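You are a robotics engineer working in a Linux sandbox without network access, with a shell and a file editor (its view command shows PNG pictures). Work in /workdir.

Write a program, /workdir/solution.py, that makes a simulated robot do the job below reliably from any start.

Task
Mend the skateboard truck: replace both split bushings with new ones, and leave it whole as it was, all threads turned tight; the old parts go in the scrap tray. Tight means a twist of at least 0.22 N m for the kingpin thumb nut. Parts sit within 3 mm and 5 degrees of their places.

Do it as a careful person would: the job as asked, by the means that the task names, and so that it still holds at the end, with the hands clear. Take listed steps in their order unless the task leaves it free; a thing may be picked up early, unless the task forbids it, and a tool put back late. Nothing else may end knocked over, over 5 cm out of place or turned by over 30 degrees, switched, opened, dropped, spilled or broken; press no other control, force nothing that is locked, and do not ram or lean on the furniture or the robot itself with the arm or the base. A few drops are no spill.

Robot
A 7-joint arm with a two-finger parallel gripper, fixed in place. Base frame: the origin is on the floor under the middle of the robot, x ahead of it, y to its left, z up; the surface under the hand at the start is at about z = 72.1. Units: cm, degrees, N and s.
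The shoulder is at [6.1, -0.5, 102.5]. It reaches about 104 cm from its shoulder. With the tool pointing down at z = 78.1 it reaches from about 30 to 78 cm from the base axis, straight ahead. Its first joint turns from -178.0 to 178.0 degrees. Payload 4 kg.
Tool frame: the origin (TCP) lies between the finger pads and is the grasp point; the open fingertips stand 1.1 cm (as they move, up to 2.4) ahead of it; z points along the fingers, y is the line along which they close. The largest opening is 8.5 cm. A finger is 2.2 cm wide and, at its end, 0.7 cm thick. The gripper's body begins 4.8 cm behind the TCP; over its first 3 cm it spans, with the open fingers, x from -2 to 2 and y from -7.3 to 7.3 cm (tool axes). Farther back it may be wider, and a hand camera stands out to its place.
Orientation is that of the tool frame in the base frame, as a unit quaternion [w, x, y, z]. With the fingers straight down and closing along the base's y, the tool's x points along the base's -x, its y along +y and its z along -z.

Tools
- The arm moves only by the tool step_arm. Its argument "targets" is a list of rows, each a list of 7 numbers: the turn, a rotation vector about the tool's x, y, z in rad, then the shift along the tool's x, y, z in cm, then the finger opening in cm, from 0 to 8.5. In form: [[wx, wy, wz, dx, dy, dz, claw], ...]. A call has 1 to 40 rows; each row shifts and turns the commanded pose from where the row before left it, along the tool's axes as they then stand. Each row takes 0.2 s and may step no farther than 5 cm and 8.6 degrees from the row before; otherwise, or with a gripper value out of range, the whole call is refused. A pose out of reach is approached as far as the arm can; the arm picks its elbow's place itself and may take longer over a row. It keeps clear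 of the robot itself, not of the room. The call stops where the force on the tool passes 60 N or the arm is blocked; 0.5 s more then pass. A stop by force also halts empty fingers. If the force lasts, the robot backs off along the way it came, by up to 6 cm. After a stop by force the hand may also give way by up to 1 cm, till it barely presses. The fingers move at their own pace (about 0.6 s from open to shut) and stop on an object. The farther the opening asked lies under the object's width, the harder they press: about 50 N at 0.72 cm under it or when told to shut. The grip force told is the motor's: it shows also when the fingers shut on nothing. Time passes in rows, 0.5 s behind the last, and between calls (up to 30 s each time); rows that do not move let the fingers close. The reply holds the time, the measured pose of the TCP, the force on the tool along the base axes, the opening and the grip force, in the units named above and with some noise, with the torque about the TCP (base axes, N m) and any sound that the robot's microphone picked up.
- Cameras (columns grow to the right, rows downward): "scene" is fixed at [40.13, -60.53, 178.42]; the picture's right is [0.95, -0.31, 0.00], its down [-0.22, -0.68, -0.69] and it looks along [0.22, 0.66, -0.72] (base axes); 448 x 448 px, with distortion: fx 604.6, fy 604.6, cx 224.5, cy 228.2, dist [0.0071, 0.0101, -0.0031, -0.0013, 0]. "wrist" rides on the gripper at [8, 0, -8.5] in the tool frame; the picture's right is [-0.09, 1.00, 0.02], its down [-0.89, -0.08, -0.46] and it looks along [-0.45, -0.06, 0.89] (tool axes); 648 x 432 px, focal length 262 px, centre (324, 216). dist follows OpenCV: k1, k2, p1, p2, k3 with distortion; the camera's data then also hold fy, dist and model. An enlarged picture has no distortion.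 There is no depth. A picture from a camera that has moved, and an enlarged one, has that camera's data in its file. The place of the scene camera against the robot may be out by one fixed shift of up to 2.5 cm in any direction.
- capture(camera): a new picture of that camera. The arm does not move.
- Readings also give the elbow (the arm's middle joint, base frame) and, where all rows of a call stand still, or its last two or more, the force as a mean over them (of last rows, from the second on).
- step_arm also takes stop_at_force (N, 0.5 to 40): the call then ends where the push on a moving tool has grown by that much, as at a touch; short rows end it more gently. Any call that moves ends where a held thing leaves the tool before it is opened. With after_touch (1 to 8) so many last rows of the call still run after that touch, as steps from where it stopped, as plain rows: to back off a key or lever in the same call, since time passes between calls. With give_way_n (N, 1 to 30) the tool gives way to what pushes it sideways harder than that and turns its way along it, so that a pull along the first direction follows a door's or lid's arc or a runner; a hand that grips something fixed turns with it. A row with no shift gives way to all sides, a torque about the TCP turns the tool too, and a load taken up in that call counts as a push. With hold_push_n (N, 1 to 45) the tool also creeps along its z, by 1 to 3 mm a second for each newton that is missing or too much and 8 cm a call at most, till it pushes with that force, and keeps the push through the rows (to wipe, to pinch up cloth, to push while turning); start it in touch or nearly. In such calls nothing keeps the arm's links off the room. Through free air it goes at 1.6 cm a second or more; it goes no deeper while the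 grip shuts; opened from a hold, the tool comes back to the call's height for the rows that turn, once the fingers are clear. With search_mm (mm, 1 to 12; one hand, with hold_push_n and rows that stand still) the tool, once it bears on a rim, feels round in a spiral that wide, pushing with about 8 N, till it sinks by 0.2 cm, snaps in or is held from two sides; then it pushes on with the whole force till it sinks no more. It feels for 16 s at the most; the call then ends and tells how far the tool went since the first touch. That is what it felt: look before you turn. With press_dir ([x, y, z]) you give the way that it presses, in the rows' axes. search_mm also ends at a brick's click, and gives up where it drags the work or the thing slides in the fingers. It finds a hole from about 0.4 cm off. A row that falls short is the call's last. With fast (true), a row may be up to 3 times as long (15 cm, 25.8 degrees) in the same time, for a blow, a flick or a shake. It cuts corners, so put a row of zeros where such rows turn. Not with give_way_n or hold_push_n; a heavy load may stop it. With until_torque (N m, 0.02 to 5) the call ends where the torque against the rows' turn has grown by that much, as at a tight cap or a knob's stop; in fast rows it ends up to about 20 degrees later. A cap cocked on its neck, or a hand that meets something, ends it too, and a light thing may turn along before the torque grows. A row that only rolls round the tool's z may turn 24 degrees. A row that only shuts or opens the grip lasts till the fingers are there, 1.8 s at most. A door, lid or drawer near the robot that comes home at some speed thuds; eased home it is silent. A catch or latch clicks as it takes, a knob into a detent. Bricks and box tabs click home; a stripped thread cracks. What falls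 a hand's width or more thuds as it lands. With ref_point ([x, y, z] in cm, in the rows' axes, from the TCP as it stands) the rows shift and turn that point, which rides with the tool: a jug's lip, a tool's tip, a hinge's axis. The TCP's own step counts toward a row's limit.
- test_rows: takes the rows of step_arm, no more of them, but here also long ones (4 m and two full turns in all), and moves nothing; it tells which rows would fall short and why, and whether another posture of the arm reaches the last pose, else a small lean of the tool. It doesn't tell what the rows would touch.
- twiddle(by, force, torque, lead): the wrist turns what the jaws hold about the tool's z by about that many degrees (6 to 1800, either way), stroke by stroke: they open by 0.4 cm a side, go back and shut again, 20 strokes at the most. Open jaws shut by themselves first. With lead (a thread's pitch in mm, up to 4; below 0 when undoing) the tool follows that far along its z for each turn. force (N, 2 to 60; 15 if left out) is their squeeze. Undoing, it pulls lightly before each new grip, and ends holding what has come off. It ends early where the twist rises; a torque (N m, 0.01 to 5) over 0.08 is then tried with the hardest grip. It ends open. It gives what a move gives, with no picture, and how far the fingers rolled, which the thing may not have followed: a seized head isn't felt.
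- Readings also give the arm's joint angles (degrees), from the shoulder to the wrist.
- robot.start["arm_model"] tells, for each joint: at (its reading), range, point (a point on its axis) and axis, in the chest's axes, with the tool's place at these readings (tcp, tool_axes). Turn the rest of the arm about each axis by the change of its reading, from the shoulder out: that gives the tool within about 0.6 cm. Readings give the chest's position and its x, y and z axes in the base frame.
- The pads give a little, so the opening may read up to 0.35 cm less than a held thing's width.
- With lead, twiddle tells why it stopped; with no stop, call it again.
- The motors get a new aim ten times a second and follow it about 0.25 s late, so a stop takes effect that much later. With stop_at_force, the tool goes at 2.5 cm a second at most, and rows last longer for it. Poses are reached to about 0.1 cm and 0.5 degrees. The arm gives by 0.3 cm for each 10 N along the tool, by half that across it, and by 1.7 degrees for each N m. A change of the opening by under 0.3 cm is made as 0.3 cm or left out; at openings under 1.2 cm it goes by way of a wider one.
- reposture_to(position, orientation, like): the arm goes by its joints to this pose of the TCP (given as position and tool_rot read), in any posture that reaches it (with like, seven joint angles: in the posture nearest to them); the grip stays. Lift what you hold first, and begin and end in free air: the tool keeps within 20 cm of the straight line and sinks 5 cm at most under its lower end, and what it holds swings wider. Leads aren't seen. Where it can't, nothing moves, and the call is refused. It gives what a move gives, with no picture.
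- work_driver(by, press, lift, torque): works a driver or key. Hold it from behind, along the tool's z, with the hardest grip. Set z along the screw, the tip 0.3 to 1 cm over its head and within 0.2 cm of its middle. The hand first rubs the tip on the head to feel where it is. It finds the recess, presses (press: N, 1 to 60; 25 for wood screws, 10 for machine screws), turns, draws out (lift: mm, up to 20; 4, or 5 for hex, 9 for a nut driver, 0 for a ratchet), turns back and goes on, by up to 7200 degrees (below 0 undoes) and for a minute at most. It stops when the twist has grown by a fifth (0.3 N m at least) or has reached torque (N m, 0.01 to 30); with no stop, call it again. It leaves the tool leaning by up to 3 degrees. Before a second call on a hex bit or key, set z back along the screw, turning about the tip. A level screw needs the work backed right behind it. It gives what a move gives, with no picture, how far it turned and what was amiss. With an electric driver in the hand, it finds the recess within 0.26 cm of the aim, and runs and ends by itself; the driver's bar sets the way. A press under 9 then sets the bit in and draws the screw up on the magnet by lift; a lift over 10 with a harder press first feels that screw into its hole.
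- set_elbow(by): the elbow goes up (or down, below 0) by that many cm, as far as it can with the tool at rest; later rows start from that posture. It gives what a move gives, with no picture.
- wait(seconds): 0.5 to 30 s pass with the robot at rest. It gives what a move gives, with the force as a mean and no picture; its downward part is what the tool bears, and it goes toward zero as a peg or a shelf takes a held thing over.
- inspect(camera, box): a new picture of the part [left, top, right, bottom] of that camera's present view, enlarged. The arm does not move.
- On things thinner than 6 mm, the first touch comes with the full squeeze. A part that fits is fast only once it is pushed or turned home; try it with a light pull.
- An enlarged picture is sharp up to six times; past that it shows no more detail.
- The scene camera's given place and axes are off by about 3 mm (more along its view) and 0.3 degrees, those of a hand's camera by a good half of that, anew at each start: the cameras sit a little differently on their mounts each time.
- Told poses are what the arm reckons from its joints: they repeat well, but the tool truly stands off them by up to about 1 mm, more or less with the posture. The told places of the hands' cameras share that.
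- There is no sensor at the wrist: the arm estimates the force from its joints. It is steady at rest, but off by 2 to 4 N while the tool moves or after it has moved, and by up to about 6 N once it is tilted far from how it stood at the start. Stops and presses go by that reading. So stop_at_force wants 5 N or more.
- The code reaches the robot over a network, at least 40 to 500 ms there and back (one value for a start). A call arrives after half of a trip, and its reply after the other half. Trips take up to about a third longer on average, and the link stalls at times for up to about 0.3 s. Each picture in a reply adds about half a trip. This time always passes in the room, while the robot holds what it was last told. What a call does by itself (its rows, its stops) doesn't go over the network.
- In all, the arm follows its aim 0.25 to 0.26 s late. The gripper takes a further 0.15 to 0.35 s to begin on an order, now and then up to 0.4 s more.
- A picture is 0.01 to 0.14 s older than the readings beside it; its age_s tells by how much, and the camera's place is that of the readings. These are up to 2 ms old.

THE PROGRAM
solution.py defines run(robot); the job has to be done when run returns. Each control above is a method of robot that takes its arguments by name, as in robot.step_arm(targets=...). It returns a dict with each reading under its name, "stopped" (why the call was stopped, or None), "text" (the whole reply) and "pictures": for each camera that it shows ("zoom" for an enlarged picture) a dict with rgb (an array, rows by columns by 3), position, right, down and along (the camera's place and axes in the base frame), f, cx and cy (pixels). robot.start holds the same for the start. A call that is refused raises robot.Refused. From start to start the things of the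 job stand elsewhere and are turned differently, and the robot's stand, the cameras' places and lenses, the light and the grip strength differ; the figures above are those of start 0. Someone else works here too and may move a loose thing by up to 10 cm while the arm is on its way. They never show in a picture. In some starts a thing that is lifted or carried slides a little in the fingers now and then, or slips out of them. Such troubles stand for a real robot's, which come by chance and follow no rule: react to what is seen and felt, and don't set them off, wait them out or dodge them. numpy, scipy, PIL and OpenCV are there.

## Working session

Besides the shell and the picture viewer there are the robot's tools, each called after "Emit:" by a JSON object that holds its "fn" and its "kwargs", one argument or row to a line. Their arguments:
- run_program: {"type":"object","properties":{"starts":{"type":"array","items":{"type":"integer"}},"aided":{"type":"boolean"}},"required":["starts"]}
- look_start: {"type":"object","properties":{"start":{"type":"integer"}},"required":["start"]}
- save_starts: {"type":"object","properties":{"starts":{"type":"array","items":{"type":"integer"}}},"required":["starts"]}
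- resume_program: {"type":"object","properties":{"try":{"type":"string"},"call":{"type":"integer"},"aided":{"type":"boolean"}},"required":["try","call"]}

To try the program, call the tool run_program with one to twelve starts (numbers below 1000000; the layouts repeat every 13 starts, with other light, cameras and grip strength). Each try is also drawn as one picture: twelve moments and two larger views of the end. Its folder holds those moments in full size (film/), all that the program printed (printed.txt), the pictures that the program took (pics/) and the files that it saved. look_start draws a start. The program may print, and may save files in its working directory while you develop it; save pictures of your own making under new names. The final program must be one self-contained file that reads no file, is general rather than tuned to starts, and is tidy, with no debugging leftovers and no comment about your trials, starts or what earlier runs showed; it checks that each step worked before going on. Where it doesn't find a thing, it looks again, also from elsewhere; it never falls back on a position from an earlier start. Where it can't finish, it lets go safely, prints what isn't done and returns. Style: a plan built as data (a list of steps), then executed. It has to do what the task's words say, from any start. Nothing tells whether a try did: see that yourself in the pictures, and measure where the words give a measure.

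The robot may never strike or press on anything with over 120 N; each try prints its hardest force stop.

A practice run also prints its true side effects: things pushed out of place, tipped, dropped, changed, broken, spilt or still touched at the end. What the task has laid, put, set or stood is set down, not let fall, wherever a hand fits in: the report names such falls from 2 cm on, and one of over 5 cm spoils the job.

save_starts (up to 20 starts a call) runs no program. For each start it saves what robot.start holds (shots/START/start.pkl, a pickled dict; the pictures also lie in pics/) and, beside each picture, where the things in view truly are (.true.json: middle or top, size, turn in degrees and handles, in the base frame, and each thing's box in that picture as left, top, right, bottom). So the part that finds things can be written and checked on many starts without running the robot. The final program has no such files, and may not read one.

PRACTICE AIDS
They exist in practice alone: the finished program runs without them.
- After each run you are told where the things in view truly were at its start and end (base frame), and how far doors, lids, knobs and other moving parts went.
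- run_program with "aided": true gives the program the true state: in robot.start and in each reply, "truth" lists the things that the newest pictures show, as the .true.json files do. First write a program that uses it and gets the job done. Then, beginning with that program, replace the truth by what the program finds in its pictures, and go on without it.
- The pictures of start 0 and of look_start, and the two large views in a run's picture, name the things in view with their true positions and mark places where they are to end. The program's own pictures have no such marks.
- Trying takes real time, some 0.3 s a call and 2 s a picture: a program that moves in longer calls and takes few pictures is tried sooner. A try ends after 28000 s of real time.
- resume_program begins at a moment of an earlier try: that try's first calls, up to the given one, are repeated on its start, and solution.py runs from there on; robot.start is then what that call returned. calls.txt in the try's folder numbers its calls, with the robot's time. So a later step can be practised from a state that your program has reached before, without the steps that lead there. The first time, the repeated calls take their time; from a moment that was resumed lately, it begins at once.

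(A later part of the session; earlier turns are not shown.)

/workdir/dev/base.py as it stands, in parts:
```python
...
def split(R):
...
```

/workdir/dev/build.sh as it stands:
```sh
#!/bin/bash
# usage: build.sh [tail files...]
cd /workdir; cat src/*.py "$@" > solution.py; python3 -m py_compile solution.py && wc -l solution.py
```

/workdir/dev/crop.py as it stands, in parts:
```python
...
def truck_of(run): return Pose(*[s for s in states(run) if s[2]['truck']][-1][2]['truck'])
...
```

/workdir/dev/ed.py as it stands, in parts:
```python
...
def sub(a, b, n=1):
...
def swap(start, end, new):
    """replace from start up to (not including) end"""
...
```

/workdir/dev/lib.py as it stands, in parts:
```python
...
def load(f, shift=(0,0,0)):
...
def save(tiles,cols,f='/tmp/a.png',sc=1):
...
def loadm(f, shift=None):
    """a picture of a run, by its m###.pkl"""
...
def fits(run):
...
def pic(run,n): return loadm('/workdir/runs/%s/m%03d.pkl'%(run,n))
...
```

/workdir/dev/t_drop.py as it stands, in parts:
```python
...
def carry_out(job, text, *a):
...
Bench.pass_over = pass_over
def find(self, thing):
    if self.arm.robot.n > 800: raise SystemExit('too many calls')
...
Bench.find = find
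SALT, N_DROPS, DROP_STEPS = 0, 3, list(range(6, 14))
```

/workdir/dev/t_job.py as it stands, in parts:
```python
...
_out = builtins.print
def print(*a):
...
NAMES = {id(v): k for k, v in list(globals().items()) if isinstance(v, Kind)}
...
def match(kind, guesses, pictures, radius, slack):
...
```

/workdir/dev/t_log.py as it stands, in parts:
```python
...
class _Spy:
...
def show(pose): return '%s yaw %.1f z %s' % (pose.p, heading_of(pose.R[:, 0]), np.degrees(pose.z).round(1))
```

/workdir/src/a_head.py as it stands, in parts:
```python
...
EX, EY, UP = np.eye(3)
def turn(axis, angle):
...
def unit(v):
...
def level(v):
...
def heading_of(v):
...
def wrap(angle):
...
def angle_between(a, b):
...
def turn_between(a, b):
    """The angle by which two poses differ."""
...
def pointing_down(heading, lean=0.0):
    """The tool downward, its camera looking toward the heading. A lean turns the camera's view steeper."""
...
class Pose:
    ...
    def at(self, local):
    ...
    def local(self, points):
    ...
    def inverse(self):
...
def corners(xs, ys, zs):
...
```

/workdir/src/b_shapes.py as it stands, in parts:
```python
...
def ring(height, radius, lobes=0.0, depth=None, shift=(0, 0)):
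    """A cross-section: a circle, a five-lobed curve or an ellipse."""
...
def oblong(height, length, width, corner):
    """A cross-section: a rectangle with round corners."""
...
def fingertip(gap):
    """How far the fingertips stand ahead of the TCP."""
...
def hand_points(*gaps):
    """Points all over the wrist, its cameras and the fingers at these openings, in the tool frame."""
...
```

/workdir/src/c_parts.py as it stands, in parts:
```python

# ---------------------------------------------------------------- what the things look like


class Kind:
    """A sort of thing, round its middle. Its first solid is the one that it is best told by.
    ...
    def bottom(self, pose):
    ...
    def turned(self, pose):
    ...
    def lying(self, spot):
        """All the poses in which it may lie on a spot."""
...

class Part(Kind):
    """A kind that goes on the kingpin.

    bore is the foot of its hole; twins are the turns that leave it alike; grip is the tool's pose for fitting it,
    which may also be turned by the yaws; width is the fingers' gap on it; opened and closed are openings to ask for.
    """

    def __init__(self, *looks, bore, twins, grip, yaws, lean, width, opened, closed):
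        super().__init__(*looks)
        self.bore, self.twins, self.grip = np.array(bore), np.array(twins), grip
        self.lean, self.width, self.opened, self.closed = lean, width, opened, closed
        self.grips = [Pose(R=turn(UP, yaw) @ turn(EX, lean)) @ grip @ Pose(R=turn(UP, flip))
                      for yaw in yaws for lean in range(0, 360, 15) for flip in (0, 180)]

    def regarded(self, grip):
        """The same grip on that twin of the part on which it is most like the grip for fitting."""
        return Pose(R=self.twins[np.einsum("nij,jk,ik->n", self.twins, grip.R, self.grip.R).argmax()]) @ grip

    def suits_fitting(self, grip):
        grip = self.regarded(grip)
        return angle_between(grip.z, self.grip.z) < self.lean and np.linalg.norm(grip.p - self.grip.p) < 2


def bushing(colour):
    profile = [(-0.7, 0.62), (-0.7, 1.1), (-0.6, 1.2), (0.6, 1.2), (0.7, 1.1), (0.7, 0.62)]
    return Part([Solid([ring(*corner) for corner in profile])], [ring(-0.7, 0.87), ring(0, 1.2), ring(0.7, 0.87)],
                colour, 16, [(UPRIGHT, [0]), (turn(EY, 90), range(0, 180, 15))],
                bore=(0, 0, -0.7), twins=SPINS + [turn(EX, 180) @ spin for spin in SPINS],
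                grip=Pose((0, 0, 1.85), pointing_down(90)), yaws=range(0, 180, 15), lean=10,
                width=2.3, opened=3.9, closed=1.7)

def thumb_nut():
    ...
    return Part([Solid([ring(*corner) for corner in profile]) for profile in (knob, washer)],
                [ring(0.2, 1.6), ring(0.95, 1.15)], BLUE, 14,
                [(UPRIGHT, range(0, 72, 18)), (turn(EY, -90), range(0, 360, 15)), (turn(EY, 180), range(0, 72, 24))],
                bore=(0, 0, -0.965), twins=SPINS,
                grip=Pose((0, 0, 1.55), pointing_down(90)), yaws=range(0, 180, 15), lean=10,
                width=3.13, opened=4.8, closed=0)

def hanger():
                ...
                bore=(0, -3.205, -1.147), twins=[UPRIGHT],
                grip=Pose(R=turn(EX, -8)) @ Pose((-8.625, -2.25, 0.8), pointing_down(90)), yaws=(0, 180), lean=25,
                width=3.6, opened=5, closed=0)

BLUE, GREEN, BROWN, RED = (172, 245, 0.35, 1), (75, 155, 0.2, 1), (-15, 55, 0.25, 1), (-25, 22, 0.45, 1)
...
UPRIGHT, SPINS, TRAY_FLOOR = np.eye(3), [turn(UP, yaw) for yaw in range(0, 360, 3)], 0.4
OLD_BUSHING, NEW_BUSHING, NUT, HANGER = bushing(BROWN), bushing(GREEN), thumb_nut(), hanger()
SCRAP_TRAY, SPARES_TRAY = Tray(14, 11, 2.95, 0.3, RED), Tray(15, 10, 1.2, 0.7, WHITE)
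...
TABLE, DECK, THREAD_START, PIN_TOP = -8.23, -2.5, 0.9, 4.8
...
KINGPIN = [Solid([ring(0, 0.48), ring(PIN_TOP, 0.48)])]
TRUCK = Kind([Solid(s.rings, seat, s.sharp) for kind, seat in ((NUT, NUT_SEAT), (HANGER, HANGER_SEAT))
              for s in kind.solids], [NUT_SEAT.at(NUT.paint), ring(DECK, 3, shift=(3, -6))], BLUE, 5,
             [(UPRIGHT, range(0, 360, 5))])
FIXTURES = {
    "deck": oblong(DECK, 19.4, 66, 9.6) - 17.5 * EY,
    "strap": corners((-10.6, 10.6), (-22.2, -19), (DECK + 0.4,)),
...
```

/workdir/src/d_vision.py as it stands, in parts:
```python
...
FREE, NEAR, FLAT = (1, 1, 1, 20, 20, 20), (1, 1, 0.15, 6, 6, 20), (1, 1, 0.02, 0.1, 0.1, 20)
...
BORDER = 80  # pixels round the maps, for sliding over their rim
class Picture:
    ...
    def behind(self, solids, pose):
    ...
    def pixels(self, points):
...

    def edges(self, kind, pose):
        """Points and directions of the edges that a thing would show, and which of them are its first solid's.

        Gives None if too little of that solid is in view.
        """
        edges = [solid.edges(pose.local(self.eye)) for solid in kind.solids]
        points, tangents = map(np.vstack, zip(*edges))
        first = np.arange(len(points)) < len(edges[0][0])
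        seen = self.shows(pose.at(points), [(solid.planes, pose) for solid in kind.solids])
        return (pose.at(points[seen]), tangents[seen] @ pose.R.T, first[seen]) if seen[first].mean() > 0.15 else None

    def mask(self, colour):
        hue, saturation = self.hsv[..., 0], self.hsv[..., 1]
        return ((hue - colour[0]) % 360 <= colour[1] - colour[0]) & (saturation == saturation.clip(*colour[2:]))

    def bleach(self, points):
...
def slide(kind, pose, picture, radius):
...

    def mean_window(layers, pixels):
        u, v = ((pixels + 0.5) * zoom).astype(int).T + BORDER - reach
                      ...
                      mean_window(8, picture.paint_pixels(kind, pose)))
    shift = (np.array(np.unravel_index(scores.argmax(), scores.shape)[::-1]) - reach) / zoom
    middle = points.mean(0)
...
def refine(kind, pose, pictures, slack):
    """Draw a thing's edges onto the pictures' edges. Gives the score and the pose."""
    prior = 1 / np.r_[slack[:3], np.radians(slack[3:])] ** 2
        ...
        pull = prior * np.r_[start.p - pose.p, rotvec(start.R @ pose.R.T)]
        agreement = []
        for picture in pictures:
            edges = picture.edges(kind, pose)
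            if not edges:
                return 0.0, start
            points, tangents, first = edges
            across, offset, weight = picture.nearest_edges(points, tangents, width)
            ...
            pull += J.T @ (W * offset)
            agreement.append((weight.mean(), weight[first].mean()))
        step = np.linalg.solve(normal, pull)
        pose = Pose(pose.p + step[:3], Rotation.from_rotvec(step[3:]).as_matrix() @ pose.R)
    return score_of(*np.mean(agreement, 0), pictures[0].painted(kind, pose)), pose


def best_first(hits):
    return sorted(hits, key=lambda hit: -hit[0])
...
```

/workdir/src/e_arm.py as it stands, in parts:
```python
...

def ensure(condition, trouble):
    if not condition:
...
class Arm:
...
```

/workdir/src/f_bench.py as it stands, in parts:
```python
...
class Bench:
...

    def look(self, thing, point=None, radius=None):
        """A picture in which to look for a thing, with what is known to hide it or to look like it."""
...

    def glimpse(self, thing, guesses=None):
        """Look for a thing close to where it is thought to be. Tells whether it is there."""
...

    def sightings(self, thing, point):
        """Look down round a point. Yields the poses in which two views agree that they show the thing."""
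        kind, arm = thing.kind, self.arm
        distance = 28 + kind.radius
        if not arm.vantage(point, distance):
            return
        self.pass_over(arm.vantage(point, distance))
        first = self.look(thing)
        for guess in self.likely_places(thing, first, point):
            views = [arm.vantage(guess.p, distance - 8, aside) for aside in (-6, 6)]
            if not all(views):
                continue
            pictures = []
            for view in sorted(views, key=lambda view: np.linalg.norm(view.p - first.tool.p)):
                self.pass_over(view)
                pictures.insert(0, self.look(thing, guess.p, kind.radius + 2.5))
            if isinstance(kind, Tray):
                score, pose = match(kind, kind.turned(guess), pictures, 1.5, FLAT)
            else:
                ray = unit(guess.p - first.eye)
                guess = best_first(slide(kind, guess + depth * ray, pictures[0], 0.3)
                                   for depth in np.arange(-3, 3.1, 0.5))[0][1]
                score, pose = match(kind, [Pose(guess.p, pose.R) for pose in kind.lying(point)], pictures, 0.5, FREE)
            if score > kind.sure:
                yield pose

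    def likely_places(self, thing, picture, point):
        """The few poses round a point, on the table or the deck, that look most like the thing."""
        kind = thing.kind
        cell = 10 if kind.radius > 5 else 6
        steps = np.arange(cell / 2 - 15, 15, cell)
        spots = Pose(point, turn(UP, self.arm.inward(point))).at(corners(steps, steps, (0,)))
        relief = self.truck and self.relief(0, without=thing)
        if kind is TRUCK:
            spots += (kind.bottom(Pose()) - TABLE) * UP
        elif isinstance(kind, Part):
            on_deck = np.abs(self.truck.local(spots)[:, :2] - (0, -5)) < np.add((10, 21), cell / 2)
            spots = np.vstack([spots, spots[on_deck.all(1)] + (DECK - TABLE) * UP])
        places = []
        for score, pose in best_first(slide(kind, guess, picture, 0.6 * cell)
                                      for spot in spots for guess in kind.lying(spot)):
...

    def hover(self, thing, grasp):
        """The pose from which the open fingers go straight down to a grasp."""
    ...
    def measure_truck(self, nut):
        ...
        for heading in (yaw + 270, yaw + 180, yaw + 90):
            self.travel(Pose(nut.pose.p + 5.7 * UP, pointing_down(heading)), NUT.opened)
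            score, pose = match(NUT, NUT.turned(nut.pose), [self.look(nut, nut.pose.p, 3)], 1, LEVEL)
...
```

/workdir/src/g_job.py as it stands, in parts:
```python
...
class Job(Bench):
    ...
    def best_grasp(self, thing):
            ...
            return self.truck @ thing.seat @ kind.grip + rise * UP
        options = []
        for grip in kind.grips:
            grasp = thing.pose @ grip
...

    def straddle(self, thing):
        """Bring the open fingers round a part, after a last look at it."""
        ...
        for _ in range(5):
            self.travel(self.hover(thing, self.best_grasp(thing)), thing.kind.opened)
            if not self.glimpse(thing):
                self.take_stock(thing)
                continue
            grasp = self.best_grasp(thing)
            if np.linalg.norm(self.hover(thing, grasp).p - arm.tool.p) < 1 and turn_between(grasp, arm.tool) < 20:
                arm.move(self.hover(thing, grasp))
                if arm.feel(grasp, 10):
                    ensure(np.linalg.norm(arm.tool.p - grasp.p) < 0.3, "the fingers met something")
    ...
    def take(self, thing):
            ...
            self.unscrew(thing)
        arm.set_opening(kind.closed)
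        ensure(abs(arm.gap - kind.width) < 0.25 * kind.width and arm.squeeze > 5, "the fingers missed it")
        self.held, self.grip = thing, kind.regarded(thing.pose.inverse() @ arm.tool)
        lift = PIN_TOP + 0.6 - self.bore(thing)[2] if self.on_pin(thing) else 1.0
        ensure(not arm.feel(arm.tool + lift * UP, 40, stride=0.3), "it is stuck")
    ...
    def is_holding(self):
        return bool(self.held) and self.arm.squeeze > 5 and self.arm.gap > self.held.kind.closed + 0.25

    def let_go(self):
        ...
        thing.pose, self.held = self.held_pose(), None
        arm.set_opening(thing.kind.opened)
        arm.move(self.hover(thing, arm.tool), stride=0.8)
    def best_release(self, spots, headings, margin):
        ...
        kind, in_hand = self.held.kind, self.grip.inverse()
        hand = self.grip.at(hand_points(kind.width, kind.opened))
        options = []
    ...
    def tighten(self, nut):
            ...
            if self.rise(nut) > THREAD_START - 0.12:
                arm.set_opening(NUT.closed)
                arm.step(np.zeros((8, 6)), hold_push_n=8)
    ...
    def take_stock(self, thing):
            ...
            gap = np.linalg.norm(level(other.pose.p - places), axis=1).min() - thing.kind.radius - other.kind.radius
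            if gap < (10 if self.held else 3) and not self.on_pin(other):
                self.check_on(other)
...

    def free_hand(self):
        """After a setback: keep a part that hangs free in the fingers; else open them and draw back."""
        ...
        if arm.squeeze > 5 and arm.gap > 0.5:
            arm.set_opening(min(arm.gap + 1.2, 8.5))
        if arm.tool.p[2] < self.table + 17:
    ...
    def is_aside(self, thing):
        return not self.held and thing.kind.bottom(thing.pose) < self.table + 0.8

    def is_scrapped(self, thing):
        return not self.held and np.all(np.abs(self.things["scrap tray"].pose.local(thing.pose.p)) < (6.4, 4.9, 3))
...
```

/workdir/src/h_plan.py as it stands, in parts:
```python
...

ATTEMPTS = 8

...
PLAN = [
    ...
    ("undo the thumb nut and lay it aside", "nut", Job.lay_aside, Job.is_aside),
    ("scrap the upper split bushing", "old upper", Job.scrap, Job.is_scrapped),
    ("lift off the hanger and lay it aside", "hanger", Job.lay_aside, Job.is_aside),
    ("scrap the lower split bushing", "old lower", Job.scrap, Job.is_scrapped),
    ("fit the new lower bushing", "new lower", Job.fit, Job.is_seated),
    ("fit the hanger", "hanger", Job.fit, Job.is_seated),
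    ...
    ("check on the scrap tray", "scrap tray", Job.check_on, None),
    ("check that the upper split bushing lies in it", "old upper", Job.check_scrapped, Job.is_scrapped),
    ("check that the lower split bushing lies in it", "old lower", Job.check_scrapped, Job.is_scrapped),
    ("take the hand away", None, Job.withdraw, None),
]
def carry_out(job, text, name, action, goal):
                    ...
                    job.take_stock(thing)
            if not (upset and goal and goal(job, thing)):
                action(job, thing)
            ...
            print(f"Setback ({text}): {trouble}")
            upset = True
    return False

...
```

View /tmp/a.png

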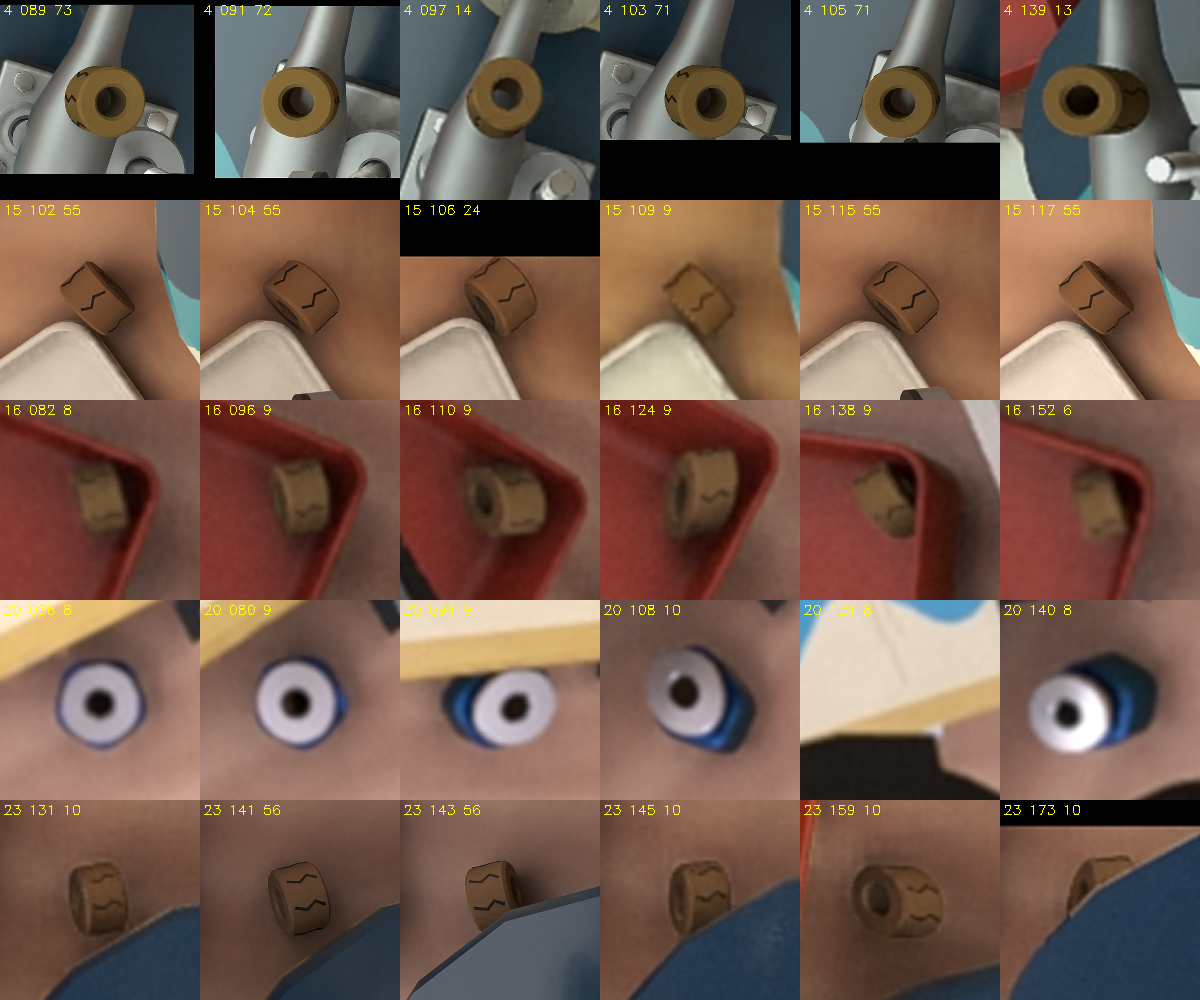

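```bash
cd /workdir && cat > dev/t_probe.py <<'E'
def run(robot):
    job = Job(_Spy(robot))
    for step in PLAN[:4]: carry_out(job, *step)
    arm = job.arm; yaw = heading_of(job.truck.R[:, 0])
    out = []
    for x, y, h in [(0,9,180),(0,11,180),(0,13,180),(0,15,180),(0,16,180),(0,17,180),(-6,10,180),(-6,12,180),(-6,14,180),(-6,15,180),(0,-10,90),(-5,-10,90),(-8,-10,90),(-9.7,-10,90),(-10.7,-10,90)]:
        top = Pose(job.truck.at((x, y, 1.5)), pointing_down(yaw + h))
        job.pass_over(top + 5 * UP, 0.0)
        t = arm.feel(top + -8 * UP, 7, 0.4)
        out.append((x, y, round(float(job.truck.local(arm.tool.p)[2] - fingertip(arm.gap)), 2)))
        arm.move(top + 5 * UP)
    _out(out)
    job.withdraw(None)
E
dev/build.sh dev/t_log.py dev/t_probe.py; python3 - <<'E'
exec(open('/workdir/dev/crop.py').read())
for run in sorted(glob.glob('/workdir/runs/02[12]_*')):
    run=run.split('/')[-1]; T=truck_of(run)
    for f in sorted(glob.glob('/workdir/runs/%s/m[0-9]*.pkl'%run))[:12]:
        t=[x for x in pickle.load(open(f,'rb'))['truth'] or [] if 'leaflet' in x['name']]
        if t: t=t[0]; print(run[9:],T.local(np.array(t['centre'])).round(1),round(wrap(t['yaw']+90-heading_of(T.R[:,0]))),t.get('size'),end=' | '); break
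E
```

```text
1260 solution.py
1 [24.8 13.2  5. ] 2 [42.0, 19.3, 26.5] | 10 [24.1 -5.4  5. ] -1 [42.0, 19.3, 26.5] | 11 [26.9 -6.   5. ] 4 [42.0, 19.3, 26.5] | 12 [27.8 17.5  5. ] 6 [42.0, 19.3, 26.5] | 2 [25.1  7.7  5. ] 1 [42.0, 19.3, 26.5] | 3 [22.7 -4.6  5. ] -1 [42.0, 19.3, 26.5] | 5 [27.5 -1.1  5. ] -8 [42.0, 19.3, 26.5] | 6 [28.9 13.5  5. ] -6 [42.0, 19.3, 26.5] | 7 [25.5 -1.7  5. ] -4 [42.0, 19.3, 26.5] | 9 [28.3 10.4  5. ] -4 [42.0, 19.3, 26.5] | 0 [28.5 12.2  5. ] 6 [42.0, 19.3, 26.5] | 14 [24.8 13.3  5. ] 2 [42.0, 19.3, 26.5] | 15 [25.1  7.5  4.9] 0 [42.0, 19.3, 26.5] | 16 [22.7 -4.8  5. ] -1 [42.0, 19.3, 26.5] | 18 [27.5 -1.1  4.9] -8 [42.0, 19.3, 26.5] | 19 [28.7 13.5  5.1] -6 [42.0, 19.3, 26.5] | 20 [25.5 -1.8  5. ] -4 [42.0, 19.3, 26.5] | 22 [28.3 10.2  5. ] -4 [42.0, 19.3, 26.5] | 23 [24.1 -5.4  5. ] -1 [42.0, 19.3, 26.5] | 25 [27.7 17.7  4.9] 6 [42.0, 19.3, 26.5] | 4 [29.  18.7  5. ] -4 [42.0, 19.3, 26.5] | 8 [26.3 -0.4  5.1] -1 [42.0, 19.3, 26.5] | 
```

Emit:
{"fn": "run_program", "kwargs": {
  "starts": [7],
  "aided": true
}}

```text
start 7: the program crashed; ended at 212 s after 77 calls; force stops 0; side effects: none; picture: runs/023_start7/film.png
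truly, at the start (base frame, cm): barrel bushing middle [51.6, 25.1, 72.6], turned -38.0 degrees; wheeled truck hanger middle [64.0, -5.3, 82.1], turned -89.0 degrees; barrel bushing middle [53.1, 18.1, 72.6], turned 126.0 degrees; kingpin thumb nut middle [64.1, -7.5, 84.3], turned 51.0 degrees; split bushing middle [64.1, -7.5, 80.5], turned -89.0 degrees; split bushing middle [64.1, -7.5, 82.5], turned -89.0 degrees; scrap tray inside top [71.2, 16.5, 71.9], turned -94.0 degrees
truly, at the end (base frame, cm): barrel bushing middle [51.6, 25.1, 72.6], turned -38.0 degrees; wheeled truck hanger middle [64.0, -5.3, 82.1], turned -89.0 degrees; barrel bushing middle [53.1, 18.1, 72.6], turned 126.0 degrees; kingpin thumb nut middle [64.1, -7.5, 84.3], turned 51.0 degrees; split bushing middle [64.1, -7.5, 80.5], turned -89.0 degrees; split bushing middle [64.1, -7.5, 82.5], turned -89.0 degrees; scrap tray inside top [71.2, 16.5, 71.9], turned -94.0 degrees; truck leaflet middle [89.6, -9.0, 84.8], turned -93.0 degrees; scrap tray middle [71.2, 16.5, 73.0], turned -94.0 degrees; spares tray middle [53.6, 23.1, 72.1], turned -72.0 degrees
lies on the r 
   .62 r9 t170 [57.97  7.44 86.27] J7 -6 [-0.5  0.1] F [-0.3, -0.7, -0.2] gap 0.0 55.3  
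   .63 r15 t174 [ 64.34 -17.56  86.29] J7 -60 [ 0.  -0.2] F [-1.0, -0.1, 1.2] gap 0.0 55.0  
   .64 r34{'stop_at_force': 7} t178 [ 64.39 -17.54  79.93] J7 -59 [ 0.  -0.2] F [0.2, -0.6, 2.1] gap 0.0 55.7 stopped in row 19: the force on the tool changed by as much as was asked; the commanded pose now lies on the r 
   .65 r6 t180 [ 64.28 -17.47  86.24] J7 -60 [ 0.  -0.2] F [-1.3, 0.6, -1.1] gap 0.0 55.7  
   .66 r5 t182 [ 59.13 -17.63  86.33] J7 -56 [0.4 0.2] F [1.0, 0.3, -0.4] gap 0.0 54.9  
   .67 r34{'stop_at_force': 7} t186 [ 59.18 -17.6   79.89] J7 -55 [0.2 0.2] F [-0.1, -0.5, 1.7] gap 0.0 55.7 stopped in row 18: the force on the tool changed by as much as was asked; the commanded pose now lies on the r 
   .68 r6 t188 [ 59.23 -17.61  86.33] J7 -57 [ 0.  -0.2] F [0.1, -0.8, -0.1] gap 0.0 55.3  
   .69 r4 t190 [ 56.23 -17.55  86.28] J7 -55 [ 0.  -0.2] F [1.8, -1.0, -0.1] gap 0.0 54.9  
   .70 r34{'stop_at_force': 7} t194 [ 56.11 -17.55  79.89] J7 -54 [-0.1 -0.1] F [-1.0, -0.8, 2.5] gap 0.0 55.3 stopped in row 18: the force on the tool changed by as much as was asked; the commanded pose now lies on the r 
   .71 r6 t196 [ 56.28 -17.57  86.3 ] J7 -55 [-0.1 -0.1] F [-0.6, -0.2, -0.7] gap 0.0 55.7  
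   .72 r3 t198 [ 54.53 -17.69  86.25] J7 -54 [0.3 0.3] F [-0.3, -0.5, 0.4] gap 0.0 55.4  
   .73 r34{'stop_at_force': 7} t202 [ 54.48 -17.61  79.92] J7 -52 [-0.2  0.1] F [-0.8, -2.2, 2.5] gap 0.0 55.2 stopped in row 19: the force on the tool changed by as much as was asked; the commanded pose now lies on the r 
   .74 r6 t204 [ 54.59 -17.67  86.25] J7 -54 [ 0. -0.] F [-0.4, -1.0, 0.4] gap 0.0 54.9  
   .75 r3 t205 [ 53.51 -17.67  86.32] J7 -54 [0.2 0. ] F [-0.9, -0.3, 1.4] gap 0.0 54.7  
   .76 r34{'stop_at_force': 7} t210 [ 53.51 -17.62  79.3 ] J7 -51 [ 0. -0.] F [-1.4, -0.9, 1.1] gap 0.0 55.4 stopped in row 20: the force on the tool changed by as much as was asked; the commanded pose now lies on the r 
   .77 r6 t212 [ 53.48 -17.62  86.27] J7 -54 [0.2 0. ] F [0.1, -0.5, -0.7] gap 0.0 54.8  
Traceback (most recent call last):
  File "solution.py", line 1259, in run
    _out(out)
    ^^^^
NameError: name '_out' is not defined. Did you mean: 'out'?
```

```bash
cd /workdir && grep "r34" runs/023_start7/printed.txt | sed -E 's/.*t[0-9]+ \[([^]]*)\].* (gap [0-9.]+ [0-9.]+) ?(stopped)?.*/\1 \3/' | awk '{printf "%.1f %.1f %.2f %s | ", $1-64.1, $2+7.5, $3-2.37-79.75, $4}'; python3 - <<'E'
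exec(open('/workdir/dev/crop.py').read())
T=[]
run='022_start23'; K=truck_of(run)
c=[]
for f in sorted(glob.glob('/workdir/runs/%s/m[0-9]*.pkl'%run)):
    d=pickle.load(open(f,'rb'))
    if d['point'] is None:
        p=loadm(f)
        if p.shows(K.at([[0,15,-5],[8,8,-3],[-8,8,-3]])).all(): c.append((tuple(K.local(p.eye).round()),p))
c=dict(c); print(list(c))
c=list(c.values()); c=[max(c,key=lambda p:K.local(p.eye)@d) for d in ((-1,0,0),(0,1,0),(0,-1,0),(1,0,0))]
for p in c:
    im=np.ascontiguousarray(p.raw)
    O=oblong(-2.25,19.4,66,9.6)-17.5*EY; O=np.vstack([np.linspace(a,b,4) for a,b in zip(O,np.roll(O,1,0))]); O[:,2]-=0.33*(O[:,1]-7).clip(0)
    for u,v in p.pixels(K.at(O)): cv2.circle(im,(int(u),int(v)),1,(255,0,255),-1)
    T.append(im)
save(T,2,sc=.9)
E
```

```text
-0.2 11.0 -2.76 stopped | -0.1 13.0 -3.05 stopped | -0.1 15.0 -3.35 stopped | -0.2 16.0 -4.02 stopped | -0.2 17.0 -7.57 stopped | -6.2 14.1 -5.37 stopped | -6.2 14.9 -7.42 stopped | 0.3 -10.0 -2.19 stopped | -4.9 -10.1 -2.23 stopped | -8.0 -10.1 -2.23 stopped | -9.6 -10.1 -2.20 stopped | -10.6 -10.1 -2.82 stopped | [(np.float64(-4.0), np.float64(2.0), np.float64(31.0)), (np.float64(-1.0), np.float64(-8.0), np.float64(20.0)), (np.float64(9.0), np.float64(24.0), np.float64(28.0)), (np.float64(-9.0), np.float64(25.0), np.float64(28.0)), (np.float64(-9.0), np.float64(24.0), np.float64(21.0)), (np.float64(-7.0), np.float64(-9.0), np.float64(22.0)), (np.float64(5.0), np.float64(20.0), np.float64(21.0)), (np.float64(5.0), np.float64(1.0), np.float64(21.0)), (np.float64(5.0), np.float64(19.0), np.float64(21.0)), (np.float64(5.0), np.float64(2.0), np.float64(21.0))]
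```

View /tmp/a.png

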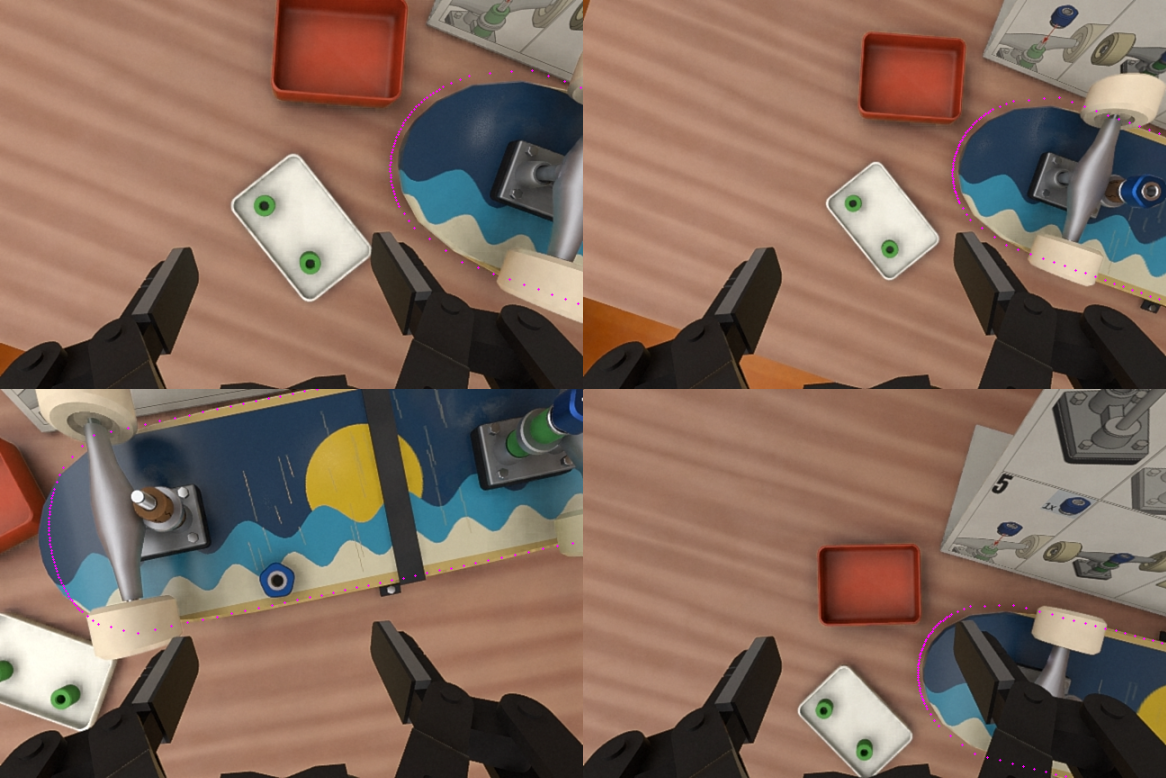

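```bash
cd /workdir && cp -r src /tmp/src_022 && python3 - <<'E'
exec(open('/workdir/dev/ed.py').read())
# ---- parts
swap('class Part(Kind):', '    def regarded(', '''class Part(Kind):
    """A kind that goes on the kingpin.

    bore is the foot of its hole; twins are the turns that leave it alike; grip is the tool's pose for fitting it,
    and lean how far the tool may lean from that; ways are the turns of that grip in which it can be taken as well;
    widths are the fingers' gaps on it, across its hole and along it.
    """

    def __init__(self, *looks, bore, twins, grip, lean, ways, widths):
        super().__init__(*looks)
        self.bore, self.twins, self.grip, self.lean, self.widths = np.array(bore), np.array(twins), grip, lean, widths
        self.grips = [Pose(R=R @ turn(EX, roll)) @ grip @ Pose(R=turn(UP, flip))
                      for R in ways for roll in range(0, 360, 15) for flip in (0, 180)]

    def width(self, grip=None):
        return self.widths[int(abs((grip or self.grip).R[2, 1]) > 0.7)]

    def opened(self, grip=None):
        return self.width(grip) + 1.2

''')
sub('''[ring(-0.7, 0.87), ring(0, 1.2), ring(0.7, 0.87)]''','''[ring(-0.7, 0.87), ring(0, 1.14), ring(0.7, 0.87)]''')
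sub('''grip=Pose((0, 0, 1.85), pointing_down(90)), yaws=range(0, 180, 15), lean=10,
                width=2.3, opened=3.9, closed=1.7)''','''grip=Pose((0, 0, 1.85), pointing_down(90)), lean=10, ways=ANY_WAY, widths=(2.35, 1.4))''')
sub('''grip=Pose((0, 0, 1.55), pointing_down(90)), yaws=range(0, 180, 15), lean=10,
                width=3.13, opened=4.8, closed=0)''','''grip=Pose((0, 0, 1.55), pointing_down(90)), lean=10, ways=ANY_WAY, widths=(3.15, 1.9))''')
sub('[ring(0.2, 1.6), ring(0.95, 1.15)], BLUE','[ring(-0.5, 1.43), ring(0.2, 1.5), ring(0.95, 1.15)], BLUE')
sub('''pointing_down(90)), yaws=(0, 180), lean=25,
                width=3.6, opened=5, closed=0)''','''pointing_down(90)), lean=25,
                ways=[UPRIGHT, turn(UP, 180)], widths=(3.65, 3.65))''')
sub('''OLD_BUSHING, NEW_BUSHING, NUT, HANGER = bushing''','''ANY_WAY = [turn(UP, yaw) for yaw in range(0, 180, 15)] + [turn(EY, 90)]
OLD_BUSHING, NEW_BUSHING, NUT, HANGER = bushing''')
sub('''FIXTURES = {
    "deck": oblong(DECK, 19.4, 66, 9.6) - 17.5 * EY,''','''BOARD = np.vstack([ring(DECK, 9.6, depth=12, shift=(0, y)) for y in (3.3, -38.3)])
FIXTURES = {
    "deck": BOARD[BOARD[:, 1] < 12.5],
    "nose": BOARD - 0.7 * UP,''')
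# ---- vision
swap('    def edges(self, kind, pose):','    def mask(','''    def edges(self, kind, pose):
        """Points and directions of the edges that a thing would show; None if too little of it is in view.

        With them come weights that pick out its first solid, or low ones for all edges if that solid is hidden.
        """
        edges = [solid.edges(pose.local(self.eye)) for solid in kind.solids]
        points, tangents = map(np.vstack, zip(*edges))
        first = np.arange(len(points)) < len(edges[0][0])
        seen = self.shows(pose.at(points), [(solid.planes, pose) for solid in kind.solids])
        if seen.mean() < 0.15:
            return None
        telling = first[seen] / first[seen].mean() if seen[first].mean() > 0.15 else np.full(seen.sum(), 0.6)
        return pose.at(points[seen]), tangents[seen] @ pose.R.T, telling

''')
swap('    def mean_window(layers','    shift = (np.array(np.unravel','''    def round_about(layers, pixels):
        u, v = ((pixels + 0.5) * zoom).astype(int).T + BORDER - reach
        return windows[layers, v, u] / max(len(u), 5)

    points, tangents, telling = (part[::len(part) // 200 + 1] for part in edges)
    uv = picture.pixels(points)
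    directions = np.rint(heading_of((picture.pixels(points + 0.01 * tangents) - uv).T) / 22.5).astype(int) % 8
    agreement, paint = round_about(directions, uv), round_about(8, picture.paint_pixels(kind, pose))
    scores = score_of(agreement.sum(0), np.tensordot(np.float32(telling), agreement, 1), paint.sum(0))
''')
sub('''    """Draw a thing's edges onto the pictures' edges. Gives the score and the pose."""''','''    """Draw a thing's edges onto the pictures' edges. Gives the score in the two best pictures, and the pose."""''')
sub('''        agreement = []
        for picture in pictures:
            edges = picture.edges(kind, pose)
            if not edges:
                return 0.0, start
            points, tangents, first = edges''','''        agreement = dict.fromkeys(pictures, (0, 0))
        for picture in pictures:
            edges = picture.edges(kind, pose)
            if not edges:
                continue
            points, tangents, telling = edges''')
sub('''agreement.append((weight.mean(), weight[first].mean()))''','''agreement[picture] = weight.mean(), np.mean(telling * weight)''')
sub('''    return score_of(*np.mean(agreement, 0), pictures[0].painted(kind, pose)), pose''','''    scores = [score_of(*agreement[picture], picture.painted(kind, pose)) for picture in pictures]
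    return np.mean(sorted(scores)[-2:]), pose''')
# ---- bench
swap('    def look(self, thing, point=None','    def glimpse(','''    def look(self, thing, point, radius):
        """A picture in which to look for a thing, with what is known to hide it."""
        picture = self.arm.look(point, radius)
        if self.truck:
            picture.behind(KINGPIN, self.truck)
        if self.held not in (None, thing):
            picture.behind(self.held.kind.solids, self.held_pose())
        return picture

''')
swap('    def sightings(self','    def hover(','''    def sightings(self, thing, point):
        """Look down round a point, patch by patch. Yields the poses in which closer views show the thing."""
        kind, arm = thing.kind, self.arm
        vantage, cell = arm.vantage(point, 28 + kind.radius), 10 if kind.radius > 5 else 5
        nine = cell * corners((0, -1, 1), (0, -1, 1), (0,)) @ turn(UP, arm.inward(point)).T
        if not vantage:
            return
        for patch in point + 3 * nine[:1 if kind.radius > 5 else 9]:
            if np.linalg.norm(arm.tool.p - vantage.p) > 1 or turn_between(arm.tool, vantage) > 3:
                self.pass_over(vantage)
            picture = self.look(thing, patch, 1.7 * (cell + kind.radius))
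            for guess in self.likely_places(thing, picture, patch + nine, 0.6 * cell):
                score, pose = self.look_closer(thing, guess, picture)
                if score > kind.sure and self.may_lie(thing, pose):
                    yield pose

    def likely_places(self, thing, picture, spots, radius):
        """The few poses that look most like the thing: round spots of the table, or on the board in front of them."""
        kind = thing.kind
        for other in self.others(thing):
            if other.kind is kind:
                picture.bleach(other.pose.at(kind.points))
        if kind is TRUCK:
            spots = spots + (kind.bottom(Pose()) - TABLE) * UP
        elif isinstance(kind, Part):
            pixels = picture.pixels(spots)
            for height, middle, half in ((DECK, (0, -5), (10, 22)), (2.5, (0, 3), (9, 2))):
                above = picture.on_level(pixels, self.truck.p[2] + height)
                inside = np.abs(self.truck.local(above)[:, :2] - middle) < np.add(half, radius)
                spots = np.vstack([spots, above[inside.all(1)]])
        hits = best_first(slide(kind, guess, picture, radius) for spot in spots for guess in kind.lying(spot))
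        places = []
        while hits and hits[0][0] > 0.35 and len(places) < 4:
            ray = hits[0][1].p - picture.eye
            alike = [hit for hit in hits if angle_between(hit[1].p - picture.eye, ray) < 4]
            hits = [hit for hit in hits if hit not in alike]
            places += best_first(refine(kind, pose, [picture], slack_of(kind)) for _, pose in alike[:4])[:1]
        return [pose for score, pose in best_first(places) if score > kind.sure - 0.12 and self.may_lie(thing, pose)]

    def look_closer(self, thing, guess, first):
        """See a guess from a first picture from two more sides. Gives the score and the pose."""
        kind, pictures = thing.kind, []
        views = [self.arm.vantage(guess.p, 20 + kind.radius, aside) for aside in (-6, 6)]
        if not all(views):
            return 0.0, guess
        for view in sorted(views, key=lambda view: np.linalg.norm(view.p - first.tool.p)):
            self.pass_over(view)
            pictures.append(self.look(thing, guess.p, kind.radius + 2.5))
        if isinstance(kind, Tray):
            return match(kind, kind.turned(guess), pictures, 1.5, FLAT)
        guesses = [guess + depth * unit(guess.p - first.eye) for depth in np.arange(-3, 3.1, 0.5)]
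        _, guess, clearest = best_first((*slide(kind, g, picture, 0.3), picture) for g in guesses
                                        for picture in pictures)[0]
        pictures.remove(clearest)
        guesses = [guess] + [Pose(guess.p, pose.R) for pose in kind.lying(guess.p)]
        return match(kind, guesses, [clearest, *pictures, first], 0.5, FREE)

    def may_lie(self, thing, pose):
        """Whether a thing can be there: not in the other truck or the leaflet's drawings, nor where its twin is."""
        if not self.truck:
            return True
        x, y, z = self.truck.local(pose.p)
        twins = [other.pose for other in self.others(thing) if other.kind is thing.kind]
        return (TABLE - 2 < z < (DECK if x > 16 else DECK + 2 if y < -25 else 10)
                and all(np.linalg.norm(twin.p - pose.p) > 1.2 for twin in twins))

    def find(self, thing):
        """Look for a thing where it was last, and then from place after place over the bench."""
        last = thing.pose.p if thing.pose else self.truck.at((8 if thing.kind is SCRAP_TRAY else -9, 24, 0))
        if thing.pose and thing.seat and np.hypot(*self.bore(thing)[:2]) < 3:
            thing.pose = self.truck @ thing.seat
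            self.travel(self.hover(thing, thing.pose @ thing.kind.grip), thing.kind.opened())
            if self.glimpse(thing):
                return
        points = [level(last) + self.table * UP, *self.truck.at(corners((-26, -8, 10), range(-44, 57, 20), (TABLE,)))]
        for point in sorted(points, key=lambda point: np.linalg.norm(point - last)):
            for pose in self.sightings(thing, point):
                thing.pose = pose
                return
        raise Lost("it is nowhere to be seen")

''')
sub('''def best_first(hits):''','''def slack_of(kind):
    return FLAT if isinstance(kind, Tray) else FREE


def best_first(hits):''')
sub('''def ensure(condition''','''class Lost(Setback):
    """A thing was not found, though it was looked for everywhere."""


def ensure(condition''')
sub('NUT.opened','NUT.opened()',0); sub('NUT.closed','0',0)
# ---- job
swap('        options = []\n        for grip in kind.grips:','    def straddle(','''        options, margins = [], (0.2, 0.6, 1.2)
        for grip in kind.grips:
            grasp, width = thing.pose @ grip, kind.width(grip)
            lean = angle_between(grasp.z, -UP)
            if lean < 50:
                by_faces = width != kind.width()
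                cost = self.arm.strain(grasp) + lean / 30 + 2 * by_faces
                if kind is not OLD_BUSHING:
                    cost += 4 * (not kind.suits_fitting(grip)) + angle_between(kind.regarded(grip).z, kind.grip.z) / 10
                    cost += turn_between(kind.regarded(grip), kind.grip) / 90
                if np.linalg.norm(grasp.p - self.arm.tool.p) < 8:
                    cost += turn_between(grasp, self.arm.tool) / 40
                backs = (0.2, 0.5, 0.8, 1.1) if by_faces else (0, 0.1, 0.2, 0.35, 0.5)
                options += [(cost + 4 * back + 0.6 / margin, grasp + -back * grasp.z, width, margin)
                            for back in backs for margin in margins]
        reliefs = {margin: self.relief(margin, without=thing) for margin in margins}
        hands = {width: hand_points(width, width + PLAY) for width in kind.widths}
        for grasp, width, margin in cheapest_first(options):
            if reliefs[margin].clearance(grasp.at(hands[width])) > 0.1:
                if self.arm.strain(self.hover(thing, grasp)) < np.inf:
                    return grasp
        raise Setback("the hand cannot get at it")

''')
sub('return self.width(grip) + 1.2','return self.width(grip) + PLAY')
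sub('''# ---------------------------------------------------------------- what the things look like
''','''# ---------------------------------------------------------------- what the things look like

PLAY = 1.2  # how much wider than a part the fingers open
''')
sub('''            self.travel(self.hover(thing, self.best_grasp(thing)), thing.kind.opened)
''','''            grasp = self.best_grasp(thing)
            opening = thing.kind.opened(thing.pose.inverse() @ grasp)
            self.travel(self.hover(thing, grasp), opening)
''')
sub('''        arm.set_opening(kind.closed)
        ensure(abs(arm.gap - kind.width) < 0.25 * kind.width and arm.squeeze > 5, "the fingers missed it")
        self.held, self.grip = thing, kind.regarded(thing.pose.inverse() @ arm.tool)
''','''        arm.set_opening(0)
        self.grip = kind.regarded(thing.pose.inverse() @ arm.tool)
        ensure(abs(arm.gap / kind.width(self.grip) - 1) < 0.25 and arm.squeeze > 5, "the fingers missed it")
        self.held = thing
''')
sub('self.arm.gap > self.held.kind.closed + 0.25','self.arm.gap > 0.6')
sub('arm.set_opening(thing.kind.opened)','arm.set_opening(thing.kind.opened(self.grip))')
sub('hand = self.grip.at(hand_points(kind.width, kind.opened))','hand = self.grip.at(hand_points(kind.width(self.grip), kind.opened(self.grip)))')
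sub('min(arm.gap + 1.2, 8.5)','min(arm.gap + PLAY, 8.5)')
sub('''        return not self.held and thing.kind.bottom(thing.pose) < self.table + 0.8''','''        points = thing.pose.at(thing.kind.points)
        return not self.held and self.relief(1.5, without=thing).height(points).max() < self.table + 0.1''')
sub('''            upset = True
    return False''','''            if isinstance(trouble, Lost):
                break
            upset = True
    return False''')
sub('ATTEMPTS = 8','ATTEMPTS = 12')
E
grep -n "opened\|closed\|\.width" src/*.py | cut -c1-150; python3 - <<'E'
import re
s=open('/workdir/dev/t_job.py').read()
s+='''_likely = Bench.likely_places
_refine = refine
def refine(kind, pose, pictures, slack):
    r = _refine(kind, pose, pictures, slack); _seen.append(round(float(r[0]), 2)); return r
_seen = []
def likely_places(self, thing, picture, spots, radius):
    _seen.clear(); t = time.time()
    r = _likely(self, thing, picture, spots, radius)
    print('  L', NAMES[id(thing.kind)], picture.n, sorted(set(_seen))[::-1][:5], [self.truck.local(p.p).round(1) if self.truck else p.p for p in r], '%.1fs' % (time.time() - t))
    return r
Bench.likely_places = likely_places
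'''
s=s.replace("> 650","> 900")
open('/workdir/dev/t_job.py','w').write(s)
s=open('/workdir/dev/t_drop.py').read()
s=s[:s.index('def find(')]+s[s.index('SALT, N_DROPS'):]
open('/workdir/dev/t_drop.py','w').write(s)
E
```

```text
src/c_parts.py:54:        self.bore, self.twins, self.grip, self.lean, self.widths = np.array(bore), np.array(twins), grip, lean, widths
src/c_parts.py:59:        return self.widths[int(abs((grip or self.grip).R[2, 1]) > 0.7)]
src/c_parts.py:61:    def opened(self, grip=None):
src/c_parts.py:62:        return self.width(grip) + PLAY
src/f_bench.py:200:            self.travel(self.hover(thing, thing.pose @ thing.kind.grip), thing.kind.opened())
src/f_bench.py:248:            self.travel(Pose(nut.pose.p + 5.7 * UP, pointing_down(heading)), NUT.opened())
src/f_bench.py:259:        self.travel(Pose((x, y, height + 6.5), pointing_down(yaw + 90)), NUT.opened())
src/g_job.py:23:            grasp, width = thing.pose @ grip, kind.width(grip)
src/g_job.py:26:                by_faces = width != kind.width()
src/g_job.py:37:        hands = {width: hand_points(width, width + PLAY) for width in kind.widths}
src/g_job.py:49:            opening = thing.kind.opened(thing.pose.inverse() @ grasp)
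src/g_job.py:67:            self.arm.opening = NUT.opened()
src/g_job.py:92:        ensure(abs(arm.gap / kind.width(self.grip) - 1) < 0.25 and arm.squeeze > 5, "the fingers missed it")
src/g_job.py:121:        arm.set_opening(thing.kind.opened(self.grip))
src/g_job.py:127:        hand = self.grip.at(hand_points(kind.width(self.grip), kind.opened(self.grip)))
```

```bash
cd /workdir && python3 - <<'E'
exec(open('/workdir/dev/ed.py').read())
swap('    def find(self, thing):','    def hover(','''    def search(self, thing, views=None):
        """Look for a thing where it was last, then from place after place round there. Tells whether it was seen."""
        last = thing.pose.p if thing.pose else self.truck.at((8 if thing.kind is SCRAP_TRAY else -9, 24, 0))
        if thing.pose and thing.seat and np.hypot(*self.bore(thing)[:2]) < 3:
            thing.pose = self.truck @ thing.seat
            self.travel(self.hover(thing, thing.pose @ thing.kind.grip), thing.kind.opened())
            if self.glimpse(thing):
                return True
        points = [level(last) + self.table * UP, *self.truck.at(corners((-26, -8, 10), range(-44, 57, 20), (TABLE,)))]
        for point in sorted(points, key=lambda point: np.linalg.norm(point - last))[:views]:
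            for pose in self.sightings(thing, point):
                thing.pose = pose
                return True
        return False

    def find(self, thing):
        if not self.search(thing):
            raise Lost("it is nowhere to be seen")

    def still_there(self, thing):
        self.pass_over(self.arm.vantage(thing.pose.p, 24) or self.arm.tool)
        return self.glimpse(thing)

    def check_on(self, thing):
        if not self.still_there(thing):
            self.find(thing)

''')
swap('''            if gap < (10 if self.held else 3) and not self.on_pin(other):''','    def free_hand(','''            if gap < (10 if self.held else 3) and not self.on_pin(other) and not self.still_there(other):
                self.search(other, views=2)

''')
sub('''    def is_scrapped(''','''    def is_off(self, thing):
        return not self.held and self.truck.local(thing.pose.p)[2] < 1.5

    def is_scrapped(''')
swap('''    ("scrap the upper split bushing", "old upper"''','''    ("fit the new lower''','''    ("take the upper split bushing off to the scrap tray", "old upper", Job.scrap, Job.is_off),
    ("lift off the hanger and lay it aside", "hanger", Job.lay_aside, Job.is_aside),
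    ("scrap the upper split bushing if it fell short", "old upper", Job.scrap, Job.is_scrapped),
    ("scrap the lower split bushing", "old lower", Job.scrap, Job.is_scrapped),
''')
swap('''    ("check that the upper''','''    ("take the hand away''','''    ("check on the upper split bushing", "old upper", Job.check_on, None),
    ("check on the lower split bushing", "old lower", Job.check_on, None),
    ("see that the upper split bushing lies in the tray", "old upper", Job.scrap, Job.is_scrapped),
    ("see that the lower split bushing lies in the tray", "old lower", Job.scrap, Job.is_scrapped),
''')
sub('if not (upset and goal and goal(job, thing)):','if not (goal and goal(job, thing)):')
E
sed -i 's/DROP_STEPS = 0, 3, list(range(6, 14))/DROP_STEPS = 0, 3, [6, 7, 8, 10, 11, 12, 13, 14]/' dev/t_drop.py
dev/build.sh dev/t_log.py dev/t_job.py dev/t_drop.py; python3 - <<'E'
exec(open('/workdir/dev/crop.py').read())
for run,n,m in (('022_start18',204,201),('022_start19',157,152),('022_start22',187,182)):
    F=[f for f in fits(run) if f[2][0]==m][0]
    s,p=match(HANGER,HANGER.turned(F[4]),[pic(run,n)],1.5,NEAR); print(run,s,show(F[4].inverse()@p))
class B(Bench):
    def __init__(s,run): s.truck=truck_of(run); s.things={}; s.held=None; s.table=s.truck.p[2]+TABLE
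for run,loc,n,kind in (('022_start4',(2.2,2.9,4),89,OLD_BUSHING),('022_start15',(-4.5,16.6,-7.2),102,OLD_BUSHING),('022_start16',(16.8,22.3,-6.7),82,OLD_BUSHING),('022_start20',(-12.1,-15.4,-7.3),66,NUT),('022_start23',(7.2,12.3,-7.1),141,OLD_BUSHING)):
    b=B(run); p=pic(run,n); c=p.on_level(p.pixels(b.truck.at(loc)),b.table)+[1,1,0]; t=time.time()
    r=b.likely_places(Thing(kind),p,c+5*corners((0,-1,1),(0,-1,1),(0,)),3)
    print(run,loc,[(b.truck.local(q.p).round(1),round(refine(kind,q,[p],FREE)[0],2)) for q in r],time.time()-t)
E
```

```text
1379 solution.py
022_start18 0.5920448542784179 [-0.017  0.128  0.038] yaw -0.0 tilt [-0.1  1.2]
022_start19 0.5988768709363317 [-0.028  0.019  0.009] yaw 0.1 tilt [ 0.1 -2.2]
022_start22 0.4898209809027399 [-0.062  0.003  0.06 ] yaw 0.1 tilt [0.  1.5]
022_start4 (2.2, 2.9, 4) [(array([2.2, 2.8, 4. ]), np.float64(0.8))] 1.5617222785949707
022_start15 (-4.5, 16.6, -7.2) [(array([-7. , 16.1, -7. ]), np.float64(0.62)), (array([-6.5, 13.3, -7. ]), np.float64(0.16)), (array([-4.5, 16.8, -7.3]), np.float64(0.73))] 0.9147465229034424
022_start16 (16.8, 22.3, -6.7) [(array([10.8, 19.7, -6.7]), np.float64(0.71)), (array([19.1, 22.1, -7.1]), np.float64(0.48)), (array([16.5, 20.1, -7.1]), np.float64(0.55)), (array([18.3, 31. , -7.3]), np.float64(0.41))] 0.8578126430511475
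022_start20 (-12.1, -15.4, -7.3) [] 2.1666300296783447
022_start23 (7.2, 12.3, -7.1) [(array([ 7.2, 12.4, -7. ]), np.float64(0.73)), (array([ 6.4, 18.2, -1.2]), np.float64(0.52)), (array([ 5. , 18.5, -1.3]), np.float64(0.48))] 1.0016181468963623
```

```bash
cd /workdir && python3 - <<'E'
exec(open('/workdir/dev/ed.py').read())
sub('''        places = []
        while hits and hits[0][0] > 0.35 and len(places) < 4:''','''        hits = [hit for hit in hits if hit[0] > 0.3 and picture.shows(hit[1].at(kind.points)).mean() > 0.7]
        places = []
        while hits and len(places) < 4:''')
E
dev/build.sh dev/t_log.py dev/t_job.py dev/t_drop.py
```

```text
1380 solution.py
```

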